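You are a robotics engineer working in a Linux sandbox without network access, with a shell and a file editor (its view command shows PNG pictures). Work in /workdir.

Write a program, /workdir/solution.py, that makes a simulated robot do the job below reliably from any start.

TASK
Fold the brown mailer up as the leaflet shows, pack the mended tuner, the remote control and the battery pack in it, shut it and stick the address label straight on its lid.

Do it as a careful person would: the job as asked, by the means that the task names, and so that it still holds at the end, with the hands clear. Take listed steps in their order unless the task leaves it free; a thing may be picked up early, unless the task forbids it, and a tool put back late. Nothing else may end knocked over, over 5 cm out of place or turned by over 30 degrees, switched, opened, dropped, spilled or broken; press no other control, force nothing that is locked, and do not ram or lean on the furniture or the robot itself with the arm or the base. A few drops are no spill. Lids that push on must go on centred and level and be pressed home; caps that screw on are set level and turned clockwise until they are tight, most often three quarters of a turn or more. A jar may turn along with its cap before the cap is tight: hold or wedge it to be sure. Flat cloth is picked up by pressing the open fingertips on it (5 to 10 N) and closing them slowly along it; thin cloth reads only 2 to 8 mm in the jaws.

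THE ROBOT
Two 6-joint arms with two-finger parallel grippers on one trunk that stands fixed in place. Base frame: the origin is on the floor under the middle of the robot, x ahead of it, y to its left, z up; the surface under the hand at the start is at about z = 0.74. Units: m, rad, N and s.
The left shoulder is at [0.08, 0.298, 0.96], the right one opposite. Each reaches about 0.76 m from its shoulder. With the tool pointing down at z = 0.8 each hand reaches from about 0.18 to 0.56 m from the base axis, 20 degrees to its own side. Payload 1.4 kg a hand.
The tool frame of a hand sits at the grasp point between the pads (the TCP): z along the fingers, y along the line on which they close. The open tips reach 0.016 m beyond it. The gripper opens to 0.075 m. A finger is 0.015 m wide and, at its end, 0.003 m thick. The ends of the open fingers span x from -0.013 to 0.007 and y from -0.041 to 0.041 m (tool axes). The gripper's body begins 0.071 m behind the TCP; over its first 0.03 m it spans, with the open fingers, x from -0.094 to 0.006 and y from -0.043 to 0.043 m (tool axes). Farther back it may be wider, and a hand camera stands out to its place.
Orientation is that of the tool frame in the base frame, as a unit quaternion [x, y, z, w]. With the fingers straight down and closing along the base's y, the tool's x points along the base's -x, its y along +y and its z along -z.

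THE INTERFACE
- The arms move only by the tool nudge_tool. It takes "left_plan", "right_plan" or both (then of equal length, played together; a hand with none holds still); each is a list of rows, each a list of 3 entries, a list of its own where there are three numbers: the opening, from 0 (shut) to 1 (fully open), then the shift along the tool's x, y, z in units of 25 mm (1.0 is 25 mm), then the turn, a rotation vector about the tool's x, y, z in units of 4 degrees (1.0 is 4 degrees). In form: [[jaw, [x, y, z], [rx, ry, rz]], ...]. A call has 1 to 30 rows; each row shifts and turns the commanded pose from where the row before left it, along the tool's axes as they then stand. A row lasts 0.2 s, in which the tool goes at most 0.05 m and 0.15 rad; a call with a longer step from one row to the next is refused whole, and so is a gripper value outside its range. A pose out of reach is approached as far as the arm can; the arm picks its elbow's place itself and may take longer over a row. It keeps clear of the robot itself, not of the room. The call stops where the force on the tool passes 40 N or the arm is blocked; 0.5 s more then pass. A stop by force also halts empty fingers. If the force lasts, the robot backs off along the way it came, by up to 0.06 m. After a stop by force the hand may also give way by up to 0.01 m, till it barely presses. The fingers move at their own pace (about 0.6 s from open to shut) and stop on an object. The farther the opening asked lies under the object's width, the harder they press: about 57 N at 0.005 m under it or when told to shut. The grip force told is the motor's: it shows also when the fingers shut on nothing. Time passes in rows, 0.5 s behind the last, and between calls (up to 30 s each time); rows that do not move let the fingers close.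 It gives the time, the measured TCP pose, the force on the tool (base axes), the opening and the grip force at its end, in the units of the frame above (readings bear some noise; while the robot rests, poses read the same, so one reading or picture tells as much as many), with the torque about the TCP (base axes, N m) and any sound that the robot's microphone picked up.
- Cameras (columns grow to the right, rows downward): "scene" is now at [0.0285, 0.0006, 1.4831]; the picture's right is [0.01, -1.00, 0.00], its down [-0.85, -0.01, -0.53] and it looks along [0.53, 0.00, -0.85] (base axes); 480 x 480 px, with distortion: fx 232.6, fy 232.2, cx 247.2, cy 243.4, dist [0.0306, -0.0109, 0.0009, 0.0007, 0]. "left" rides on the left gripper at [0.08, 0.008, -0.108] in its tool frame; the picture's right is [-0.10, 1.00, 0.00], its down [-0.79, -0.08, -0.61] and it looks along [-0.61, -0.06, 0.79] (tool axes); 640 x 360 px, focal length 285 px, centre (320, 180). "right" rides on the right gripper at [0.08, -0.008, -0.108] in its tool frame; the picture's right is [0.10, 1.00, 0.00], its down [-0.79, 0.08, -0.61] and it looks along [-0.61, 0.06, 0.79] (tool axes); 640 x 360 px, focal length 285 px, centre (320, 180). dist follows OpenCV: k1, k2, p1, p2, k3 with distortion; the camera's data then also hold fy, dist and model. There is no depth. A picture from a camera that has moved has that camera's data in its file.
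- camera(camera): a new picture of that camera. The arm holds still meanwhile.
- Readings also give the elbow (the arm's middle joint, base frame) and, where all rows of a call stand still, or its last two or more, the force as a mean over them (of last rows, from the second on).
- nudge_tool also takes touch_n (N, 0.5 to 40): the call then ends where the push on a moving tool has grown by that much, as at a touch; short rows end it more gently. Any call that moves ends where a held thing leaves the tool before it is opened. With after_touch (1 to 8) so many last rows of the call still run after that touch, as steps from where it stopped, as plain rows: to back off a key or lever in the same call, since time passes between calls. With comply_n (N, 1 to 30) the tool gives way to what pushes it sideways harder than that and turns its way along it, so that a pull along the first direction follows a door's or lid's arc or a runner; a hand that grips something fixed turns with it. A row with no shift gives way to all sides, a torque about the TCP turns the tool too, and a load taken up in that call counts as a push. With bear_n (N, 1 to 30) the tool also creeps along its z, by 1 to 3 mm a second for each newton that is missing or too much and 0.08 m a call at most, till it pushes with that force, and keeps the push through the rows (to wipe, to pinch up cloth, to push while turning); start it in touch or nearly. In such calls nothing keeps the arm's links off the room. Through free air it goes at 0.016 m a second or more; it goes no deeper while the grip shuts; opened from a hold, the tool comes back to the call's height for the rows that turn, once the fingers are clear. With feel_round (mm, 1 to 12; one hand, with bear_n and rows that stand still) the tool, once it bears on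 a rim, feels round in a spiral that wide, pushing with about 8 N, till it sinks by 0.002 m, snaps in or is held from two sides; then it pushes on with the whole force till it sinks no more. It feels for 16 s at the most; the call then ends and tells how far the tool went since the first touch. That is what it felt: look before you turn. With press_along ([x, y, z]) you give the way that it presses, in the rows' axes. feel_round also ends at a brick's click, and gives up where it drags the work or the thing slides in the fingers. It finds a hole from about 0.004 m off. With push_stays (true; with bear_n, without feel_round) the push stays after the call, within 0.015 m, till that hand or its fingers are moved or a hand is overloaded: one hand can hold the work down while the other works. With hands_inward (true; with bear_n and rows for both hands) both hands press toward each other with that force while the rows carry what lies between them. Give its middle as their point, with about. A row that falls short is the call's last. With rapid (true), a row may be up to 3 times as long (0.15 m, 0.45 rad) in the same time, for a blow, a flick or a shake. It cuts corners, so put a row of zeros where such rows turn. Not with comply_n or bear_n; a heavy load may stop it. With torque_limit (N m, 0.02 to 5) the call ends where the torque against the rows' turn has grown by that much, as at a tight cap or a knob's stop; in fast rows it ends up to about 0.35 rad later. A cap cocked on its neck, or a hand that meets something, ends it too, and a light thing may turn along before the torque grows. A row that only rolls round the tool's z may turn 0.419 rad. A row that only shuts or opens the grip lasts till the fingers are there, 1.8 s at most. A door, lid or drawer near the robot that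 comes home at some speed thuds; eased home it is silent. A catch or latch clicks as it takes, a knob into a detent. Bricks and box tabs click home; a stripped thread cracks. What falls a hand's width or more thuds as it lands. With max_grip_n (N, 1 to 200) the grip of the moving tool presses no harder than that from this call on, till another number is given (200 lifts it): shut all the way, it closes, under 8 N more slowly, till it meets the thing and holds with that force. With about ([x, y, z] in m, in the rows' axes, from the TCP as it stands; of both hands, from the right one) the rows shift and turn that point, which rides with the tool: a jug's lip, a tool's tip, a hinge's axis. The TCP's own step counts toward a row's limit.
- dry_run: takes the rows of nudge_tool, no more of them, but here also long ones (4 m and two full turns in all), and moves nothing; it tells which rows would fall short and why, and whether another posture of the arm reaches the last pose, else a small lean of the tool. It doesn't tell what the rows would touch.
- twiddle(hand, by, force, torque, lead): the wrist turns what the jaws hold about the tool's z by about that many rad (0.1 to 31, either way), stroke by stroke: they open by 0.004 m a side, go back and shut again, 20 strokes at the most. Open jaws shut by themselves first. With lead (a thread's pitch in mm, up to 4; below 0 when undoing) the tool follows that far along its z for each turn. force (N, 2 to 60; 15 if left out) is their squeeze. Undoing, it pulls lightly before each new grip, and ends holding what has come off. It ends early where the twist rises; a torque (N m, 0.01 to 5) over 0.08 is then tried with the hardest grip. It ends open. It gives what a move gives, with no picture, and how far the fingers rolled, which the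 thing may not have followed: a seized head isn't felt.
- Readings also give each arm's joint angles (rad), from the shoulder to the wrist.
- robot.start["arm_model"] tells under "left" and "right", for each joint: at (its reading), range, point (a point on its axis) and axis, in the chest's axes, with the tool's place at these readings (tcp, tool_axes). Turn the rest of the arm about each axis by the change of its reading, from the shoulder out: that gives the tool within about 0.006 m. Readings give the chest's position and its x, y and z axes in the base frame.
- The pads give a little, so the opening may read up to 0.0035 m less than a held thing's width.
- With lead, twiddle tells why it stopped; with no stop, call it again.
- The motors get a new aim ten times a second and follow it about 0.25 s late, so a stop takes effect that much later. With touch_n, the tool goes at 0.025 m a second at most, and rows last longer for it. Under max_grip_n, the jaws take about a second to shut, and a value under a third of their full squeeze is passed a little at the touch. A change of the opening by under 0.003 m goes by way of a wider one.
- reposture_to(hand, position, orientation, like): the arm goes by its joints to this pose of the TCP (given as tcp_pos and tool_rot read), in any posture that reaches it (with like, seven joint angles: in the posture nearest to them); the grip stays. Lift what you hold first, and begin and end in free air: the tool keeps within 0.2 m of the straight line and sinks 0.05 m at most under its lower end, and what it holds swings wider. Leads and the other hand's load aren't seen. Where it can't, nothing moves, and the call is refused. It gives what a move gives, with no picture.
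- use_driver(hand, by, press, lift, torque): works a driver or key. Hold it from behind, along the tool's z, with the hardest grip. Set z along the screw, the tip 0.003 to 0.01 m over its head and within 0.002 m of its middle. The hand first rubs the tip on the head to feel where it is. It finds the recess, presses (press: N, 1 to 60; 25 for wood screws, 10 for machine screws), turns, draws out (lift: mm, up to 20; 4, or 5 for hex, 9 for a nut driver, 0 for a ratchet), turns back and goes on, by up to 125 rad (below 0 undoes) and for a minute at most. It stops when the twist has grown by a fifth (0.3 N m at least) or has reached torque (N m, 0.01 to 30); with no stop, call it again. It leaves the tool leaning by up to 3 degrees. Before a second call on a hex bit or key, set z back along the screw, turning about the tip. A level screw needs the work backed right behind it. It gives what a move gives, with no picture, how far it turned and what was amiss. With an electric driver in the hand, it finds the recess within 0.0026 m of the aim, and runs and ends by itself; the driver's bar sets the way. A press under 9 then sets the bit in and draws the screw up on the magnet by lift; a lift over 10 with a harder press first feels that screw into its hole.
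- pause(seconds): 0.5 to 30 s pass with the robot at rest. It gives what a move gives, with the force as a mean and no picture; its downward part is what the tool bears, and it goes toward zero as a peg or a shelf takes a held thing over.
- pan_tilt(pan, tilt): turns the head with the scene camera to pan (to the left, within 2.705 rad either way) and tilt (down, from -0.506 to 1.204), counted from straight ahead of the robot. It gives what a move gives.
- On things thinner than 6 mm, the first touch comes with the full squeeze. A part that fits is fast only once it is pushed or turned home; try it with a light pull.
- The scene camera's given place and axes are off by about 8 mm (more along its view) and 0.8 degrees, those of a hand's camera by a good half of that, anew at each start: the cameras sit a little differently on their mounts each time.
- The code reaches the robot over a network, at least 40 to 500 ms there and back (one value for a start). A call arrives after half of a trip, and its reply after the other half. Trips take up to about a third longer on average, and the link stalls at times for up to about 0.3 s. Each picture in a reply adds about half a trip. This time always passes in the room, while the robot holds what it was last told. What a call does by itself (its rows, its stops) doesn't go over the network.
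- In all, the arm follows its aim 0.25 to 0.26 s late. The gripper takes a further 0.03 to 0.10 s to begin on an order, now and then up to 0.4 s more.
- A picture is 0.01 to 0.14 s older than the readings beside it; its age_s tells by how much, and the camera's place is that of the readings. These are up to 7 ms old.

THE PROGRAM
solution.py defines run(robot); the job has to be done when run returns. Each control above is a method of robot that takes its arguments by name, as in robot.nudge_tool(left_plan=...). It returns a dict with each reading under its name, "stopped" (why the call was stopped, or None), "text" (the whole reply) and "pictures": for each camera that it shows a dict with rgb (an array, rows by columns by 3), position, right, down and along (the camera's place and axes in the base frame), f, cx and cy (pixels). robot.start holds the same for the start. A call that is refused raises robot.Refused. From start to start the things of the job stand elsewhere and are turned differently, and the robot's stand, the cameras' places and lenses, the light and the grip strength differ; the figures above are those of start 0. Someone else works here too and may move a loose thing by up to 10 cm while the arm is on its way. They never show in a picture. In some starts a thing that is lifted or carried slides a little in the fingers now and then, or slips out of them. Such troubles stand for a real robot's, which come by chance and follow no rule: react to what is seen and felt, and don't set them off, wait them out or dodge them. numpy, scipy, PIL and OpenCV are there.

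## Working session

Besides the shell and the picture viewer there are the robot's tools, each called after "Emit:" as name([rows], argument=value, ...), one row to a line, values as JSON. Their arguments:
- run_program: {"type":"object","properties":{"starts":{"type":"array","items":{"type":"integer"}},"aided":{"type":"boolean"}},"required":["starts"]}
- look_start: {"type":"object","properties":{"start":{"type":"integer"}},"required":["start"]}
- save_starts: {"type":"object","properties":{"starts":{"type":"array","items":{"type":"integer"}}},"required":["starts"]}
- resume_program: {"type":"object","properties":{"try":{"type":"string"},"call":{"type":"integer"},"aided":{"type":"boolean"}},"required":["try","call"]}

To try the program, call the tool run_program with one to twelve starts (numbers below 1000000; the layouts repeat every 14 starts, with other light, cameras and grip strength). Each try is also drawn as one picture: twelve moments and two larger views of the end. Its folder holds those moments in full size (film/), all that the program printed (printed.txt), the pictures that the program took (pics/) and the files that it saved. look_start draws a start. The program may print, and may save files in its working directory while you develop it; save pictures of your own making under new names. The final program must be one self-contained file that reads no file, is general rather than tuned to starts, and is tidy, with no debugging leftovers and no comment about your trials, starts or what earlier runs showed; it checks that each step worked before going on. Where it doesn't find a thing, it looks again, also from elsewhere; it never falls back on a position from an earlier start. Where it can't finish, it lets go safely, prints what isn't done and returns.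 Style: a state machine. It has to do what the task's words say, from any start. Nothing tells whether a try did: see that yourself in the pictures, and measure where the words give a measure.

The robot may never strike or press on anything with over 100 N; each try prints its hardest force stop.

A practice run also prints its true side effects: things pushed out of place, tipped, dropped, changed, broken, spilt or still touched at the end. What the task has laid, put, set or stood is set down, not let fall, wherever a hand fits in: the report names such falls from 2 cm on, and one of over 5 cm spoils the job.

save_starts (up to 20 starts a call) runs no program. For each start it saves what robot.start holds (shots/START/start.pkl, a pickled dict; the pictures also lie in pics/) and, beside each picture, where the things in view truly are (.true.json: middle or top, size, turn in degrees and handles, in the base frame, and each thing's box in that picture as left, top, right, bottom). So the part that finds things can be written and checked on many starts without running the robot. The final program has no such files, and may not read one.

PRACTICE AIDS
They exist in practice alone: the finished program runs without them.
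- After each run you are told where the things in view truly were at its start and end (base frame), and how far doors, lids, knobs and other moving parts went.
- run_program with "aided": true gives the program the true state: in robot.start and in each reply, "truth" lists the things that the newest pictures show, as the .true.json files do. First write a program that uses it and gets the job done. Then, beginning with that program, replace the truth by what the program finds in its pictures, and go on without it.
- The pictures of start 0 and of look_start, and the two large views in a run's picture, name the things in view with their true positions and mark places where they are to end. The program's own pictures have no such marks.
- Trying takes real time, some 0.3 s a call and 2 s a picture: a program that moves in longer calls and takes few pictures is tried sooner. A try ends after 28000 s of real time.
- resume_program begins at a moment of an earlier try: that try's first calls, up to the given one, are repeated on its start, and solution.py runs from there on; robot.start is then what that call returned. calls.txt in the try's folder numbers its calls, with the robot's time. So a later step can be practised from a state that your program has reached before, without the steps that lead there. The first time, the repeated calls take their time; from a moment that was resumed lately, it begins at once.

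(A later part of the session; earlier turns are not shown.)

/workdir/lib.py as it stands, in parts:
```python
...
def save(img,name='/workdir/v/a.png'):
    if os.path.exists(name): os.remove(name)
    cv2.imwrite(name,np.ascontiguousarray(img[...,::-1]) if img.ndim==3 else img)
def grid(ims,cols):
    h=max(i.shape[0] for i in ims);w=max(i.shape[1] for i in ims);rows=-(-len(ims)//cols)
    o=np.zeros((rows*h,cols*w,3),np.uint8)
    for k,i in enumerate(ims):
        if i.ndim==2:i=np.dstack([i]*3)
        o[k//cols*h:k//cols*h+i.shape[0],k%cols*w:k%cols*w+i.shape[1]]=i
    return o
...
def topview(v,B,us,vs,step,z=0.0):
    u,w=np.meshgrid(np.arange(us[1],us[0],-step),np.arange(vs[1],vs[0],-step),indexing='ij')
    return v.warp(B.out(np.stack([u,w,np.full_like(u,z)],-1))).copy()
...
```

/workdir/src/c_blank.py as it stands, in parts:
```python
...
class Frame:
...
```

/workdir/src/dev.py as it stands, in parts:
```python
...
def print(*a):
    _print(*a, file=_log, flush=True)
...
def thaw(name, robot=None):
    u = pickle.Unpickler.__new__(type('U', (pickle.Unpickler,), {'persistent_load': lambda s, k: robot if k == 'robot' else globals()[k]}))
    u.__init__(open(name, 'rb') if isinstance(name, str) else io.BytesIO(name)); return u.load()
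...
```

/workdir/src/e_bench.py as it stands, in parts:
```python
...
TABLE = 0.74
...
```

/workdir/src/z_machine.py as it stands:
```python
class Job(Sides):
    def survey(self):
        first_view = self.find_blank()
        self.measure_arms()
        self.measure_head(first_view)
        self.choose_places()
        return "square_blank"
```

Emit:
run_program(starts=[0,5,6,9,10,12], aided=true)

```text
start 0: the program ran to its end; ended at 486 s after 361 calls; force stops 0; side effects: none; picture: runs/091_start0/film.png
truly, at the start (base frame, m): brown mailer middle [0.385, 0.107, 0.741], turned -63.0 degrees; mended tuner middle [0.776, 0.331, 0.749], turned -32.0 degrees; brown mailer inside top [0.389, 0.109, 0.743], turned -63.0 degrees; remote control middle [0.377, 0.381, 0.748], turned -113.0 degrees; battery pack middle [0.595, 0.393, 0.748], turned 91.0 degrees; address label middle [0.394, -0.341, 0.815], turned -92.0 degrees; brown mailer left wall top middle [0.304, 0.268, 0.741], turned to 0.0 degrees (shut 90.0, open 0.0); brown mailer left inner wall middle [0.286, 0.303, 0.741], turned to 0.0 degrees (shut 90.0, open 0.0); brown mailer left outer wall middle [0.322, 0.232, 0.741], turned to 0.0 degrees (shut 90.0, open 0.0); brown mailer front wall middle [0.296, 0.062, 0.741], turned to 0.0 degrees (shut 90.0, open 0.0); brown mailer left front ear middle [0.239, 0.177, 0.741], turned to -0.0 degrees (shut 90.0, open 0.0); brown mailer right front ear middle [0.355, -0.052, 0.741], turned to -0.0 degrees (shut 90.0, open 0.0); brown mailer left back ear middle [0.416, 0.267, 0.741], turned to 0.0 degrees (shut 90.0, open 0.0); brown mailer right outer wall middle [0.449, -0.018, 0.741], turned to -0.0 degrees (shut 90.0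, open 0.0); brown mailer right wall top middle [0.467, -0.053, 0.741], turned to 0.0 degrees (shut 90.0, open 0.0); brown mailer back wall middle [0.475, 0.153, 0.741], turned to -0.0 degrees (shut 90.0, open 0.0)
truly, at the end (base frame, m): brown mailer middle [0.423, 0.087, 0.741], turned -91.0 degrees; mended tuner middle [0.776, 0.331, 0.749], turned -32.0 degrees; brown mailer inside top [0.427, 0.087, 0.743], turned -91.0 degrees; remote control middle [0.377, 0.381, 0.748], turned -113.0 degrees; battery pack middle [0.595, 0.393, 0.748], turned 91.0 degrees; brown mailer right wall top middle [0.421, -0.013, 0.814], turned to 90.8 degrees (shut 90.0, open 0.0); brown mailer left wall top middle [0.424, 0.187, 0.814], turned to 90.6 degrees (shut 90.0, open 0.0); brown mailer right front ear middle [0.383, -0.013, 0.779], turned to 89.5 degrees (shut 90.0, open 0.0); brown mailer right inner wall middle [0.421, -0.009, 0.778], turned to 88.6 degrees (shut 90.0, open 0.0); brown mailer right outer wall middle [0.421, -0.017, 0.778], turned to 89.6 degrees (shut 90.0, open 0.0); brown mailer left front ear middle [0.386, 0.188, 0.779], turned to 89.5 degrees (shut 90.0, open 0.0); brown mailer left inner wall middle [0.424, 0.183, 0.778], turned to 88.8 degrees (shut 90.0, open 0.0); brown mailer left outer wall middle [0.424, 0.19, 0.778], turned to 89.6 degrees (shut 90.0, open 0.0); brown mailer right lid wing middle [0.493, -0.034, 0.877], turned to 1.0 degrees (shut 90.0, open 0.0); brown mailer left lid wing middle [0.496, 0.205, 0.877], turned to 2.5 degrees (shut 90.0, open 0.0); brown mailer front wall middle [0.356, 0.088, 0.778], turned to 84.8 degrees (shut 90.0, open 0.0)
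truly, parts that move: brown mailer left wall top turns from 90 (shut) to 0 (open) degrees: 0 at the start, 0 to 99 on the way, 90.6 at the end; brown mailer left inner wall turns from 90 (shut) to 0 (open) degrees: 0 at the start, -0.3 to 111.5 on the way, 88.8 at the end; brown mailer left outer wall turns from 90 (shut) to 0 (open) degrees: 0 at the start, -0.3 to 90.4 on the way, 89.6 at the end; brown mailer front wall turns from 90 (shut) to 0 (open) degrees: 0 at the start, 0 to 92.1 on the way, 84.8 at the end; brown mailer left front ear turns from 90 (shut) to 0 (open) degrees: -0 at the start, -0 to 172 on the way, 89.5 at the end; brown mailer right front ear turns from 90 (shut) to 0 (open) degrees: -0 at the start, -0 to 172 on the way, 89.5 at the end; brown mailer left back ear turns from 90 (shut) to 0 (open) degrees: 0 at the start, -4.7 to 170.2 on the way, 89.9 at the end; brown mailer right outer wall turns from 90 (shut) to 0 (open) degrees: -0 at the start, -0.1 to 90.4 on the way, 89.6 at the end

start 5: the program ran to its end; ended at 368 s after 268 calls; force stops 1, the hardest at 40 N; side effects: parcel right front ear is still touched; parcel right back ear is still touched; parcel left side is still touched; parcel left inner is still touched; picture: runs/091_start5/film.png
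truly, at the start (base frame, m): brown mailer middle [0.38, 0.066, 0.742], turned -75.0 degrees; mended tuner middle [0.548, 0.339, 0.749], turned -13.0 degrees; brown mailer inside top [0.384, 0.067, 0.743], turned -75.0 degrees; remote control middle [0.345, 0.345, 0.748], turned -88.0 degrees; battery pack middle [0.688, 0.307, 0.748], turned -116.0 degrees; address label middle [0.344, -0.385, 0.815], turned -93.0 degrees; brown mailer left inner wall middle [0.323, 0.277, 0.742], turned to -0.0 degrees (shut 90.0, open 0.0); brown mailer left wall top middle [0.334, 0.239, 0.742], turned to -0.0 degrees (shut 90.0, open 0.0); brown mailer left outer wall middle [0.344, 0.201, 0.742], turned to 0.1 degrees (shut 90.0, open 0.0); brown mailer left back ear middle [0.443, 0.216, 0.742], turned to 0.0 degrees (shut 90.0, open 0.0); brown mailer right front ear middle [0.318, -0.085, 0.742], turned to 0.0 degrees (shut 90.0, open 0.0); brown mailer front wall middle [0.283, 0.039, 0.741], turned to 0.0 degrees (shut 90.0, open 0.0); brown mailer left front ear middle [0.251, 0.164, 0.741], turned to -0.0 degrees (shut 90.0, open 0.0); brown mailer right outer wall middle [0.417, -0.07, 0.742], turned to 0.0 degrees (shut 90.0, open 0.0); brown mailer left lid wing middle [0.542, 0.233, 0.741], turned to 0.0 degrees (shut 90.0, open 0.0); brown mailer right wall top middle [0.427, -0.108, 0.742], turned to -0.0 degrees (shut 90.0, open 0.0)
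truly, at the end (base frame, m): brown mailer middle [0.45, -0.036, 0.742], turned -90.0 degrees; mended tuner middle [0.548, 0.339, 0.749], turned -13.0 degrees; brown mailer inside top [0.454, -0.036, 0.743], turned -90.0 degrees; remote control middle [0.345, 0.345, 0.748], turned -88.0 degrees; battery pack middle [0.688, 0.307, 0.748], turned -116.0 degrees; address label middle [0.344, -0.385, 0.815], turned -93.0 degrees; brown mailer left inner wall middle [0.45, 0.059, 0.781], turned to 109.7 degrees (shut 90.0, open 0.0); brown mailer left outer wall middle [0.45, 0.067, 0.778], turned to 90.3 degrees (shut 90.0, open 0.0); brown mailer left front ear middle [0.413, 0.063, 0.778], turned to 90.1 degrees (shut 90.0, open 0.0); brown mailer left wall top middle [0.45, 0.063, 0.816], turned to 68.8 degrees (shut 90.0, open 0.0); brown mailer right front ear middle [0.414, -0.135, 0.778], turned to 92.0 degrees (shut 90.0, open 0.0); brown mailer right back ear middle [0.485, -0.135, 0.777], turned to 91.8 degrees (shut 90.0, open 0.0); brown mailer right outer wall middle [0.45, -0.176, 0.742], turned to 0.5 degrees (shut 90.0, open 0.0); brown mailer right wall top middle [0.45, -0.216, 0.742], turned to 0.1 degrees (shut 90.0, open 0.0); brown mailer front wall middle [0.385, -0.036, 0.778], turned to 88.3 degrees (shut 90.0, open 0.0); brown mailer left lid wing middle [0.513, 0.083, 0.877], turned to 2.6 degrees (shut 90.0, open 0.0)
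truly, parts that move: brown mailer left inner wall turns from 90 (shut) to 0 (open) degrees: -0 at the start, -0.8 to 111 on the way, 109.7 at the end; brown mailer left wall top turns from 90 (shut) to 0 (open) degrees: -0 at the start, -0.3 to 99.2 on the way, 68.8 at the end; brown mailer left outer wall turns from 90 (shut) to 0 (open) degrees: 0.1 at the start, -0 to 90.4 on the way, 90.3 at the end; brown mailer left back ear turns from 90 (shut) to 0 (open) degrees: 0 at the start, -5.5 to 171.6 on the way, 90.4 at the end; brown mailer right front ear turns from 90 (shut) to 0 (open) degrees: 0 at the start, 0 to 172 on the way, 92 at the end; brown mailer front wall turns from 90 (shut) to 0 (open) degrees: 0 at the start, 0 to 92.1 on the way, 88.3 at the end; brown mailer left front ear turns from 90 (shut) to 0 (open) degrees: -0 at the start, -0 to 172 on the way, 90.1 at the end; brown mailer right outer wall turns from 90 (shut) to 0 (open) degrees: 0 at the start, -0.1 to 15 on the way, 0.5 at the end

start 6: the program ran to its end; ended at 423 s after 262 calls; force stops 0; side effects: parcel right back ear is still touched; parcel left side is still touched; parcel left inner is still touched; parcel right front ear is still touched; picture: runs/091_start6/film.png
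truly, at the start (base frame, m): brown mailer middle [0.298, 0.047, 0.741], turned -74.0 degrees; mended tuner middle [0.492, 0.353, 0.749], turned -19.0 degrees; brown mailer inside top [0.302, 0.049, 0.743], turned -74.0 degrees; remote control middle [0.335, 0.376, 0.748], turned -68.0 degrees; battery pack middle [0.642, 0.268, 0.748], turned 142.0 degrees; address label middle [0.338, -0.325, 0.815], turned -104.0 degrees; brown mailer front wall middle [0.201, 0.02, 0.741], turned to 0.0 degrees (shut 90.0, open 0.0); brown mailer right front ear middle [0.238, -0.104, 0.741], turned to -0.0 degrees (shut 90.0, open 0.0); brown mailer right outer wall middle [0.336, -0.087, 0.741], turned to -0.0 degrees (shut 90.0, open 0.0); brown mailer back wall middle [0.395, 0.075, 0.741], turned to -0.0 degrees (shut 90.0, open 0.0); brown mailer right wall top middle [0.347, -0.125, 0.741], turned to 0.0 degrees (shut 90.0, open 0.0); brown mailer left inner wall middle [0.237, 0.258, 0.741], turned to 0.0 degrees (shut 90.0, open 0.0); brown mailer left wall top middle [0.248, 0.22, 0.741], turned to 0.0 degrees (shut 90.0, open 0.0); brown mailer left back ear middle [0.358, 0.199, 0.741], turned to 0.0 degrees (shut 90.0, open 0.0); brown mailer right back ear middle [0.429, -0.049, 0.741], turned to 0.0 degrees (shut 90.0, open 0.0); brown mailer left front ear middle [0.167, 0.144, 0.741], turned to -0.0 degrees (shut 90.0, open 0.0)
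truly, at the end (base frame, m): brown mailer middle [0.435, 0.026, 0.741], turned -83.0 degrees; mended tuner middle [0.492, 0.353, 0.749], turned -19.0 degrees; brown mailer inside top [0.439, 0.027, 0.743], turned -83.0 degrees; remote control middle [0.335, 0.376, 0.748], turned -68.0 degrees; battery pack middle [0.642, 0.268, 0.748], turned 142.0 degrees; address label middle [0.338, -0.325, 0.815], turned -104.0 degrees; brown mailer left wall top middle [0.423, 0.127, 0.817], turned to 37.3 degrees (shut 90.0, open 0.0); brown mailer left inner wall middle [0.425, 0.108, 0.788], turned to 114.4 degrees (shut 90.0, open 0.0); brown mailer right back ear middle [0.483, -0.066, 0.778], turned to 93.6 degrees (shut 90.0, open 0.0); brown mailer left outer wall middle [0.422, 0.129, 0.778], turned to 89.9 degrees (shut 90.0, open 0.0); brown mailer left front ear middle [0.381, 0.12, 0.782], turned to 90.2 degrees (shut 90.0, open 0.0); brown mailer right outer wall middle [0.453, -0.112, 0.741], turned to 0.0 degrees (shut 90.0, open 0.0); brown mailer right front ear middle [0.405, -0.076, 0.782], turned to 94.0 degrees (shut 90.0, open 0.0); brown mailer right wall top middle [0.457, -0.152, 0.742], turned to 0.4 degrees (shut 90.0, open 0.0); brown mailer back wall middle [0.5, 0.034, 0.778], turned to 88.3 degrees (shut 90.0, open 0.0); brown mailer front wall middle [0.365, 0.018, 0.777], turned to 78.7 degrees (shut 90.0, open 0.0)
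truly, parts that move: brown mailer front wall turns from 90 (shut) to 0 (open) degrees: 0 at the start, -0.3 to 92.4 on the way, 78.7 at the end; brown mailer right front ear turns from 90 (shut) to 0 (open) degrees: -0 at the start, -0 to 167.4 on the way, 94 at the end; brown mailer right outer wall turns from 90 (shut) to 0 (open) degrees: -0 at the start, -0.2 to 13.6 on the way, 0 at the end; brown mailer back wall turns from 90 (shut) to 0 (open) degrees: -0 at the start, -0 to 94.4 on the way, 88.3 at the end; brown mailer right wall top turns from 90 (shut) to 0 (open) degrees: 0 at the start, 0 to 0.6 on the way, 0.4 at the end; brown mailer left inner wall turns from 90 (shut) to 0 (open) degrees: 0 at the start, -0.1 to 114.5 on the way, 114.4 at the end; brown mailer left wall top turns from 90 (shut) to 0 (open) degrees: 0 at the start, 0 to 60.6 on the way, 37.3 at the end; brown mailer left back ear turns from 90 (shut) to 0 (open) degrees: 0 at the start, -5.6 to 172 on the way, 93.2 at the end

start 9: the program ran to its end; ended at 215 s after 128 calls; force stops 0; side effects: parcel front is still touched; parcel right dust is still touched; picture: runs/091_start9/film.png
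truly, at the start (base frame, m): brown mailer middle [0.355, 0.123, 0.741], turned -97.0 degrees; mended tuner middle [0.639, 0.32, 0.749], turned -2.0 degrees; brown mailer inside top [0.359, 0.123, 0.743], turned -97.0 degrees; remote control middle [0.324, 0.42, 0.748], turned -74.0 degrees; battery pack middle [0.601, 0.416, 0.748], turned -97.0 degrees; address label middle [0.317, -0.223, 0.815], turned -112.0 degrees; brown mailer right front ear middle [0.24, 0.008, 0.741], turned to -0.0 degrees (shut 90.0, open 0.0); brown mailer right outer wall middle [0.337, -0.016, 0.741], turned to 0.0 degrees (shut 90.0, open 0.0); brown mailer left inner wall middle [0.383, 0.341, 0.741], turned to 0.0 degrees (shut 90.0, open 0.0); brown mailer right wall top middle [0.332, -0.055, 0.741], turned to 0.0 degrees (shut 90.0, open 0.0); brown mailer left wall top middle [0.378, 0.302, 0.741], turned to 0.0 degrees (shut 90.0, open 0.0); brown mailer right inner wall middle [0.327, -0.094, 0.741], turned to 0.0 degrees (shut 90.0, open 0.0); brown mailer left front ear middle [0.273, 0.264, 0.741], turned to -0.0 degrees (shut 90.0, open 0.0); brown mailer left outer wall middle [0.373, 0.262, 0.741], turned to -0.0 degrees (shut 90.0, open 0.0); brown mailer front wall middle [0.255, 0.136, 0.741], turned to 0.0 degrees (shut 90.0, open 0.0); brown mailer right back ear middle [0.437, -0.017, 0.741], turned to 0.0 degrees (shut 90.0, open 0.0)
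truly, at the end (base frame, m): brown mailer middle [0.464, 0.133, 0.741], turned -94.0 degrees; mended tuner middle [0.639, 0.32, 0.749], turned -2.0 degrees; brown mailer inside top [0.468, 0.133, 0.743], turned -94.0 degrees; remote control middle [0.324, 0.42, 0.748], turned -74.0 degrees; battery pack middle [0.601, 0.416, 0.748], turned -97.0 degrees; address label middle [0.317, -0.223, 0.815], turned -112.0 degrees; brown mailer right lid wing middle [0.529, 0.009, 0.876], turned to -10.2 degrees (shut 90.0, open 0.0); brown mailer front wall middle [0.395, 0.139, 0.777], turned to 81.0 degrees (shut 90.0, open 0.0); brown mailer right back ear middle [0.516, 0.0, 0.777], turned to -1.1 degrees (shut 90.0, open 0.0); brown mailer left front ear middle [0.405, 0.267, 0.776], turned to 1.2 degrees (shut 90.0, open 0.0); brown mailer lid middle [0.533, 0.128, 0.876], turned to -12.9 degrees (shut 90.0, open 0.0); brown mailer right outer wall middle [0.453, -0.006, 0.742], turned to 0.6 degrees (shut 90.0, open 0.0); brown mailer back wall middle [0.526, 0.129, 0.778], turned to 93.7 degrees (shut 90.0, open 0.0); brown mailer right wall top middle [0.45, -0.046, 0.742], turned to 0.1 degrees (shut 90.0, open 0.0); brown mailer left outer wall middle [0.475, 0.273, 0.742], turned to 0.2 degrees (shut 90.0, open 0.0); brown mailer right front ear middle [0.386, 0.01, 0.776], turned to 1.2 degrees (shut 90.0, open 0.0)
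truly, parts that move: brown mailer right front ear turns from 90 (shut) to 0 (open) degrees: -0 at the start, -0 to 1.3 on the way, 1.2 at the end; brown mailer right outer wall turns from 90 (shut) to 0 (open) degrees: 0 at the start, -0.2 to 2.5 on the way, 0.6 at the end; brown mailer left inner wall turns from 90 (shut) to 0 (open) degrees: 0 at the start, 0 to 0 on the way, 0 at the end; brown mailer right wall top turns from 90 (shut) to 0 (open) degrees: 0 at the start, 0 to 0.1 on the way, 0.1 at the end; brown mailer left wall top turns from 90 (shut) to 0 (open) degrees: 0 at the start, 0 to 0.1 on the way, 0.1 at the end; brown mailer right inner wall turns from 90 (shut) to 0 (open) degrees: 0 at the start, 0 to 0 on the way, 0 at the end; brown mailer left front ear turns from 90 (shut) to 0 (open) degrees: -0 at the start, -0 to 1.7 on the way, 1.2 at the end; brown mailer left outer wall turns from 90 (shut) to 0 (open) degrees: -0 at the start, -0 to 1.9 on the way, 0.2 at the end

start 10: the program ran to its end; ended at 627 s after 361 calls; force stops 0; side effects: none; picture: runs/091_start10/film.png
truly, at the start (base frame, m): brown mailer middle [0.368, 0.023, 0.741], turned -72.0 degrees; mended tuner middle [0.511, 0.296, 0.749], turned -34.0 degrees; brown mailer inside top [0.372, 0.024, 0.743], turned -72.0 degrees; remote control middle [0.314, 0.327, 0.748], turned 59.0 degrees; battery pack middle [0.631, 0.276, 0.748], turned -116.0 degrees; address label middle [0.297, -0.359, 0.815], turned -102.0 degrees; brown mailer right front ear middle [0.314, -0.13, 0.741], turned to -0.0 degrees (shut 90.0, open 0.0); brown mailer front wall middle [0.273, -0.008, 0.741], turned to 0.0 degrees (shut 90.0, open 0.0); folded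 grey t-shirt middle [0.409, 0.561, 0.769], turned -89.0 degrees; brown mailer right outer wall middle [0.412, -0.11, 0.741], turned to -0.0 degrees (shut 90.0, open 0.0); brown mailer right wall top middle [0.424, -0.148, 0.741], turned to 0.0 degrees (shut 90.0, open 0.0); folded grey t-shirt middle [0.426, 0.566, 0.749], turned -91.0 degrees; brown mailer left front ear middle [0.234, 0.115, 0.741], turned to -0.0 degrees (shut 90.0, open 0.0); brown mailer right inner wall middle [0.436, -0.186, 0.741], turned to 0.0 degrees (shut 90.0, open 0.0); brown mailer right back ear middle [0.503, -0.069, 0.741], turned to 0.0 degrees (shut 90.0, open 0.0); brown mailer back wall middle [0.464, 0.054, 0.741], turned to -0.0 degrees (shut 90.0, open 0.0)
truly, at the end (base frame, m): brown mailer middle [0.423, 0.078, 0.741], turned -90.0 degrees; mended tuner middle [0.511, 0.296, 0.749], turned -34.0 degrees; brown mailer inside top [0.427, 0.078, 0.743], turned -90.0 degrees; remote control middle [0.314, 0.327, 0.748], turned 59.0 degrees; battery pack middle [0.631, 0.276, 0.748], turned -116.0 degrees; address label middle [0.297, -0.359, 0.815], turned -102.0 degrees; brown mailer right wall top middle [0.424, -0.022, 0.815], turned to 89.3 degrees (shut 90.0, open 0.0); brown mailer left wall top middle [0.423, 0.178, 0.815], turned to 81.2 degrees (shut 90.0, open 0.0); brown mailer right inner wall middle [0.424, -0.018, 0.779], turned to 90.1 degrees (shut 90.0, open 0.0); brown mailer right outer wall middle [0.424, -0.025, 0.778], turned to 89.6 degrees (shut 90.0, open 0.0); brown mailer right front ear middle [0.385, -0.022, 0.779], turned to 89.6 degrees (shut 90.0, open 0.0); brown mailer left front ear middle [0.384, 0.178, 0.779], turned to 89.8 degrees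 (shut 90.0, open 0.0); brown mailer left inner wall middle [0.423, 0.174, 0.78], turned to 98.2 degrees (shut 90.0, open 0.0); brown mailer left outer wall middle [0.423, 0.182, 0.778], turned to 89.7 degrees (shut 90.0, open 0.0); brown mailer right lid wing middle [0.499, -0.041, 0.876], turned to 0.9 degrees (shut 90.0, open 0.0); brown mailer left lid wing middle [0.5, 0.198, 0.876], turned to -3.0 degrees (shut 90.0, open 0.0)
truly, parts that move: brown mailer right front ear turns from 90 (shut) to 0 (open) degrees: -0 at the start, -0 to 172 on the way, 89.6 at the end; brown mailer front wall turns from 90 (shut) to 0 (open) degrees: 0 at the start, 0 to 91.5 on the way, 84.4 at the end; brown mailer right outer wall turns from 90 (shut) to 0 (open) degrees: -0 at the start, -0.1 to 90.4 on the way, 89.6 at the end; brown mailer right wall top turns from 90 (shut) to 0 (open) degrees: 0 at the start, -0.4 to 89.4 on the way, 89.3 at the end; brown mailer left front ear turns from 90 (shut) to 0 (open) degrees: -0 at the start, -0 to 172 on the way, 89.8 at the end; brown mailer right inner wall turns from 90 (shut) to 0 (open) degrees: 0 at the start, -0.5 to 107.6 on the way, 90.1 at the end; brown mailer right back ear turns from 90 (shut) to 0 (open) degrees: 0 at the start, -5.5 to 167.8 on the way, 89.6 at the end; brown mailer back wall turns from 90 (shut) to 0 (open) degrees: -0 at the start, -0 to 97.9 on the way, 90.5 at the end

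start 12: the program ran to its end; ended at 494 s after 351 calls; force stops 0; side effects: none; picture: runs/091_start12/film.png
truly, at the start (base frame, m): brown mailer middle [0.362, -0.005, 0.741], turned -93.0 degrees; mended tuner middle [0.496, 0.295, 0.749], turned -1.0 degrees; brown mailer inside top [0.366, -0.006, 0.743], turned -93.0 degrees; remote control middle [0.332, 0.303, 0.748], turned -89.0 degrees; battery pack middle [0.663, 0.245, 0.748], turned -66.0 degrees; address label middle [0.358, -0.433, 0.815], turned -68.0 degrees; brown mailer left inner wall middle [0.374, 0.213, 0.741], turned to 0.0 degrees (shut 90.0, open 0.0); brown mailer left wall top middle [0.372, 0.174, 0.741], turned to 0.0 degrees (shut 90.0, open 0.0); brown mailer right outer wall middle [0.354, -0.145, 0.741], turned to 0.0 degrees (shut 90.0, open 0.0); brown mailer right front ear middle [0.256, -0.129, 0.741], turned to -0.0 degrees (shut 90.0, open 0.0); brown mailer left outer wall middle [0.37, 0.134, 0.741], turned to 0.0 degrees (shut 90.0, open 0.0); brown mailer right wall top middle [0.352, -0.185, 0.741], turned to 0.0 degrees (shut 90.0, open 0.0); brown mailer front wall middle [0.262, 0.0, 0.741], turned to 0.0 degrees (shut 90.0, open 0.0); brown mailer left front ear middle [0.27, 0.129, 0.741], turned to -0.0 degrees (shut 90.0, open 0.0); brown mailer right inner wall middle [0.35, -0.224, 0.741], turned to 0.0 degrees (shut 90.0, open 0.0); brown mailer right back ear middle [0.454, -0.14, 0.741], turned to 0.0 degrees (shut 90.0, open 0.0)
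truly, at the end (base frame, m): brown mailer middle [0.426, 0.039, 0.741], turned -89.0 degrees; mended tuner middle [0.496, 0.295, 0.749], turned -1.0 degrees; brown mailer inside top [0.43, 0.039, 0.743], turned -89.0 degrees; remote control middle [0.332, 0.303, 0.748], turned -89.0 degrees; battery pack middle [0.663, 0.245, 0.748], turned -66.0 degrees; address label middle [0.358, -0.433, 0.815], turned -68.0 degrees; brown mailer right wall top middle [0.427, -0.061, 0.815], turned to 88.7 degrees (shut 90.0, open 0.0); brown mailer left wall top middle [0.424, 0.139, 0.815], turned to 83.4 degrees (shut 90.0, open 0.0); brown mailer right front ear middle [0.389, -0.062, 0.779], turned to 89.6 degrees (shut 90.0, open 0.0); brown mailer right inner wall middle [0.427, -0.057, 0.779], turned to 90.7 degrees (shut 90.0, open 0.0); brown mailer right outer wall middle [0.427, -0.065, 0.778], turned to 89.6 degrees (shut 90.0, open 0.0); brown mailer left front ear middle [0.385, 0.138, 0.779], turned to 89.8 degrees (shut 90.0, open 0.0); brown mailer left inner wall middle [0.424, 0.135, 0.779], turned to 96.0 degrees (shut 90.0, open 0.0); brown mailer left outer wall middle [0.424, 0.142, 0.778], turned to 89.7 degrees (shut 90.0, open 0.0); brown mailer right lid wing middle [0.5, -0.079, 0.877], turned to 0.3 degrees (shut 90.0, open 0.0); brown mailer left lid wing middle [0.494, 0.16, 0.877], turned to 2.5 degrees (shut 90.0, open 0.0)
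truly, parts that move: brown mailer left inner wall turns from 90 (shut) to 0 (open) degrees: 0 at the start, 0 to 114.7 on the way, 96 at the end; brown mailer left wall top turns from 90 (shut) to 0 (open) degrees: 0 at the start, 0 to 84.7 on the way, 83.4 at the end; brown mailer right outer wall turns from 90 (shut) to 0 (open) degrees: 0 at the start, -0.1 to 90.4 on the way, 89.6 at the end; brown mailer right front ear turns from 90 (shut) to 0 (open) degrees: -0 at the start, -0 to 172 on the way, 89.6 at the end; brown mailer left outer wall turns from 90 (shut) to 0 (open) degrees: 0 at the start, 0 to 90.4 on the way, 89.7 at the end; brown mailer right wall top turns from 90 (shut) to 0 (open) degrees: 0 at the start, 0 to 89.9 on the way, 88.7 at the end; brown mailer front wall turns from 90 (shut) to 0 (open) degrees: 0 at the start, 0 to 92.1 on the way, 84.4 at the end; brown mailer left front ear turns from 90 (shut) to 0 (open) degrees: -0 at the start, -0 to 172 on the way, 89.8 at the end
```

```bash
cd /workdir; for s in 0 5 6 9 10 12; do echo "== $s $(grep bias runs/091_start$s/log.txt | sed 's/array//g')"; grep LOOK runs/091_start$s/log.txt | python3 -c "
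import sys,re,numpy as np
E=[]
for l in sys.stdin:
    m=re.search(r'q(\S+) (\S+)s .*err\((.*?)\)',l)
    if m:
        e=[float(x) for x in m[3].split(',')];E.append(e+[float(m[1]),float(m[2])])
        if max(abs(e[0]),abs(e[1]),2*abs(e[2]))>6: print(l.strip()[:150])
E=np.array(E);print(len(E),'mean',E.mean(0).round(2),'sd',E.std(0).round(2))"; done; tail -14 runs/091_start9/log.txt | cut -c1-170
```

```text
== 0 bias (([-0.0021,  0.0007]), np.float64(89.8216556252763)) [([ 0.3, -0.3,  0.6, -0.5,  0.7, -0.4]), ([ 0.4, -0.1,  0.3, -4.3,  0.7,  1.9])]
40 mean [ 0.05 -1.72  0.15  0.43  0.43] sd [1.34 1.48 0.47 0.03 0.09]
== 5 bias (([-0.0012, -0.0007]), np.float64(90.23722818665394)) [([ 0.2, -0.3,  0.6, -2.9,  1.1, -1.2]), ([ 0.2, -0.7,  0.5, -0.5,  0.6,  4. ])]
28 mean [ 0.43  0.18 -0.21  0.44  0.46] sd [1.5  1.28 0.41 0.04 0.08]
== 6 bias (([-0.0047,  0.001 ]), np.float64(90.00289803641856)) [([-0.1,  0.1,  0.6, -1.3, -2.2,  3.6]), ([ 0.6, -0.2,  0.6, -5.1,  1.5, -0.6])]
26 mean [ 0.19 -0.81  0.02  0.41  0.45] sd [2.   1.41 0.51 0.03 0.07]
== 9 bias (([-0.0016,  0.0003]), np.float64(89.74739943360535)) [([ 0.1, -0.6,  0.6, -1.2,  0.9, -0.6]), ([ 0.1, -0.7,  1.1,  0.7,  0. , -0.6])]
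7 mean [0.86 1.   0.16 0.4  0.43] sd [0.99 0.76 0.35 0.02 0.05]
== 10 bias (([-0.0013, -0.0009]), np.float64(90.30308585199539)) [([ 0.2, -0.1,  1. ,  0.6,  1.1, -2.3]), ([ 0.3, -0.6,  0.6,  2.3, -0. , -1.3])]
39 mean [ 0.05  0.21 -0.11  0.44  0.42] sd [1.66 0.88 0.56 0.04 0.09]
== 12 bias (([-0.0018, -0.0008]), np.float64(89.27154996854527)) [([-0.3, -0.2,  0.7, -2.6, -1.5, -3.5]), ([ 0.8, -0.6,  1. ,  1. ,  3.9,  0.4])]
38 mean [0.74 0.   0.36 0.42 0.44] sd [1.85 1.28 0.48 0.03 0.08]
#112 set_back_wall+26: (437,123)y6  | le(1,1,2)F(3,2,0)
## raise_front_wall call 112 t 193
#113 raise_front_wall+14: (437,123)y6  | le(-3,-1,-1)F(4,0,0)
   LOOK#117 raise_front_wall+15 q0.41 0.4s mv(-3,-2,-1) err(2,1,0.3) B=85/84
   !! miss right 12 [ 29  61  24  65  46 -46]
#118 raise_front_wall+16: (448,153)y5 t18 B=81 Lid=-8 lfe=2 rfe=1 rw=4 | re(-2,2,10)F(4,1,-1)w2.1
#119 raise_front_wall+17: (448,153)y5 t18  | le(-3,3,-4)F(0,1,3)
#120 raise_front_wall+18: (448,153)y5 t18 lo=2 | le(-5,3,-3)F(1,-1,2)
   !! miss right 9 [ 18  59  56  44  24 -58]
#121 raise_front_wall+19: (458,133)y-3 t6 F=1 B=96 Lid=-11 ro=2 rw=-8 | le(-8,6,-8)F(2,1,1) re(0,-3,-5)F(7,-1,8)w2.1
   !! miss left 3 [ 26  24 169 -63  75 -65]
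#122 raise_front_wall+20: (462,134)y-4 t2 F=23 B=92 | le(-1,2,-2)F(-6,2,4)w7.3
#123 raise_front_wall+22: (464,134)y-5 F=77 B=94 Lid=-13 lo=0 ro=1 rw=-10 | le(15,-5,19)F(-5,3,14)w5.7
## FAILED the front wall slipped from the fingers
```

```bash
cd /workdir; for s in 5 6; do echo == $s; sed -n '/raise_side+14/,$p' runs/091_start$s/log.txt | cut -c1-180; done; ls -la --time-style=full-iso runs/091_start10/ | head -8; stat -c %y solution.py
```

```text
== 5
   LOOK#243 raise_side+14 q0.50 0.5s mv(-6,-9,2) err(-2,1,0.0) lo=37/34
#244 raise_side+16: (444,-38)y1 lo=85 lt=-0 li=-1 | le(-4,1,-3)F(2,2,-4)
#245 raise_side+17: (444,-38)y1 lo=46 | le(-6,2,-8)F(1,-1,3)
#246 roll_side+15: (444,-37)y1 lo=52 | le(-1,1,-3)F(1,-1,-3)
   LOOK#250 roll_side+16 q0.51 0.5s mv(2,-0,-0) err(-0,0,-0.0) lo=52/52
#251 roll_side+17: (444,-37)y1 lo=90 lt=68 li=12 | le(-2,5,-5)F(0,2,-2)
   LOOK#255 roll_side+19 q0.47 0.6s mv(0,0,-0) err(-0,1,-0.2) lt=63/68
#256 roll_side+20: (444,-37)y1 lt=99 li=23 | le(-1,-1,-1)F(-4,4,3)
#257 roll_side+21: (445,-37)y1 lt=70 li=104 | le(-1,-2,10)F(3,-2,6)w13.0
#258 roll_side+22: (445,-37)y1 lfe=90 li=111 | le(0,0,10)F(0,-1,5)w9.0
#259 latch_side+8: (445,-37)y1 li=104 | le(1,-3,10)F(0,0,6)w12.8
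   LOOK#263 latch_side+9 q0.44 0.4s mv(-0,-1,1) err(-2,0,0.4) 
   !! stopped in row 6 (right hand): the force on the tool passed its limit at 40 N (the readings are from after the stop); the commanded pose is now the measured one
#264 latch_side+10: (450,-37)y0 F=88 li=110 | le(0,0,0)F(0,1,0)w10.4
## FAILED the arms were stopped: stopped in row 6 (right hand): the force on the tool passed its limit at 40 N (the readings are from after the stop); the commanded pose is now the
== 6
   LOOK#243 raise_side+14 q0.40 0.5s mv(-6,-14,3) err(-0,-3,0.3) lo=38/35
#244 raise_side+16: (435,26)y7 lo=89 lt=0 li=0 | le(2,0,5)F(1,1,-4)
#245 raise_side+17: (435,26)y7 lo=52 | le(5,4,0)F(-2,0,2)
#246 roll_side+15: (435,26)y7 lo=53 | le(0,2,2)F(1,-1,-4)
   LOOK#250 roll_side+16 q0.39 0.4s mv(-0,2,-0) err(-0,-1,0.3) lo=54/54
#251 roll_side+17: (435,26)y7 lfe=98 lbe=93 lo=90 lt=60 li=14 | le(2,6,-2)F(0,2,-1)
   LOOK#255 roll_side+19 q0.44 0.3s mv(3,-0,0) err(3,-1,0.4) F=93 lt=59/61
#256 roll_side+20: (435,26)y7 F=76 lfe=93 lt=44 li=79 | le(4,0,3)F(-2,3,2)
#257 roll_side+21: (435,26)y7 lfe=90 lt=32 li=110 | le(3,-9,21)F(-2,0,11)
#258 roll_side+22: (435,26)y7 F=78 rfe=94 lt=33 li=113 | le(4,-7,21)F(-2,0,10)
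## FAILED the inner wall did not come down against the ears
total 13520
drwxr-xr-x   4 agent agent    4096 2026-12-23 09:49:42.356263647 +0000 .
drwxr-xr-x 137 agent agent    4096 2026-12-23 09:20:44.320341700 +0000 ..
-rw-r--r--   1 agent agent    7323 1970-01-01 00:00:00.000000000 +0000 calls.txt
-rw-r--r--   1 agent agent 3277313 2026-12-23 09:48:47.609477729 +0000 cks.pkl
drwxr-xr-x   2 agent agent    4096 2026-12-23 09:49:42.316263649 +0000 film
-rw-r--r--   1 agent agent 1093389 1970-01-01 00:00:00.000000000 +0000 film.png
-rw-r--r--   1 agent agent   15197 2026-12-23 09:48:51.808265917 +0000 log.txt
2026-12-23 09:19:28.068345124 +0000
```

```bash
cd /workdir; for r in runs/091_* runs/083_* runs/087* runs/090_*; do echo "$r birth $(stat -c %w $r/log.txt | cut -c12-19) end $(stat -c %y $r/log.txt | cut -c12-19) dir $(stat -c %y $r | cut -c12-19) pics $(grep -c camera $r/calls.txt) calls $(wc -l < $r/calls.txt) $(tail -1 $r/calls.txt)"; done; nproc; uptime
```

```text
runs/091_start0 birth 09:20:10 end 09:42:43 dir 09:43:30 pics 134 calls 361 361 485.4 s camera
runs/091_start10 birth 09:20:10 end 09:48:51 dir 09:49:42 pics 131 calls 360 360 627.1 s camera
runs/091_start12 birth 09:20:45 end 09:38:13 dir 09:39:03 pics 128 calls 351 351 494.3 s camera
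runs/091_start5 birth 09:20:44 end 09:33:41 dir 09:34:53 pics 101 calls 268 268 368.2 s camera
runs/091_start6 birth 09:20:10 end 09:36:45 dir 09:38:13 pics 95 calls 261 261 423.0 s camera
runs/091_start9 birth 09:20:11 end 09:25:20 dir 09:25:59 pics 38 calls 128 128 214.9 s camera
runs/083_start0 birth 08:03:10 end 08:14:22 dir 08:14:52 pics 137 calls 329 329 456.0 s camera
runs/083_start12 birth 08:03:10 end 08:11:43 dir 08:12:15 pics 107 calls 258 258 362.8 s camera
runs/083_start5 birth 08:03:10 end 08:11:59 dir 08:12:32 pics 101 calls 240 240 335.3 s camera
runs/083_start9 birth 08:03:11 end 08:14:04 dir 08:14:24 pics 137 calls 303 303 428.1 s camera
runs/087_start5 birth 08:31:43 end 08:42:00 dir 08:42:24 pics 128 calls 303 303 408.1 s camera
runs/090_start14 birth 09:09:32 end 09:09:49 dir 09:09:55 pics 6 calls 10 10 14.4 s camera
runs/090_start15 birth 09:09:33 end 09:09:50 dir 09:09:57 pics 6 calls 10 10 13.0 s camera
runs/090_start17 birth 09:09:32 end 09:09:50 dir 09:09:57 pics 6 calls 10 10 13.1 s camera
runs/090_start21 birth 09:10:00 end 09:10:13 dir 09:10:20 pics 6 calls 10 10 14.7 s camera
runs/090_start22 birth 09:09:35 end 09:09:52 dir 09:09:59 pics 6 calls 10 10 14.6 s camera
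runs/090_start27 birth 09:10:00 end 09:10:13 dir 09:10:19 pics 6 calls 10 10 13.1 s camera
2
 09:50:30 up  7:52,  0 users,  load average: 0.00, 0.01, 0.10
```

```bash
cd /workdir
cat > /tmp/t2.py <<'E'
import sys; sys.path.insert(0,'/workdir')
from lib import *
ims=[];hs=[]
for n in (14,15,17,21,22,27):
    j,V,tr=thaw(f'/workdir/runs/090_start{n}/survey.pkl')
    ims.append(topview(V['scene'],Frame([0,0,TABLE],0),(0.15,0.85),(-0.6,0.6),0.002))
    if n in(14,22): hs+=[V['hands'][0].rgb[::-1,::-1],V['hands'][1].rgb[::-1,::-1],V['hands'][3].rgb[::-1,::-1]]
save(np.vstack([grid(ims,3),cv2.resize(grid(hs,3),(1800,675))]))
E
python3 /tmp/t2.py; cat src/exp63.py
```

```text
def run(robot):
    j=Job(Spy(robot));L,R=j.both
    j.find_blank();out={'scene':j.look()}
    vs=[]
    for x,y,h,p in ((0.36,0.28,0,-30),(0.6,0.28,0,0)):
        j.move({L:j.viewpoint(L,vec(x,y,TABLE),ori(h,p),0.36),R:j.viewpoint(R,vec(*TR['address label']['centre']),ori(0,-30 if p else -10),0.25)},speed=0.2,rest=2)
        vs+=[j.look(L),j.look(R)]
    out['hands']=vs
    freeze((j,out,dict(TR)),'survey.pkl')
```

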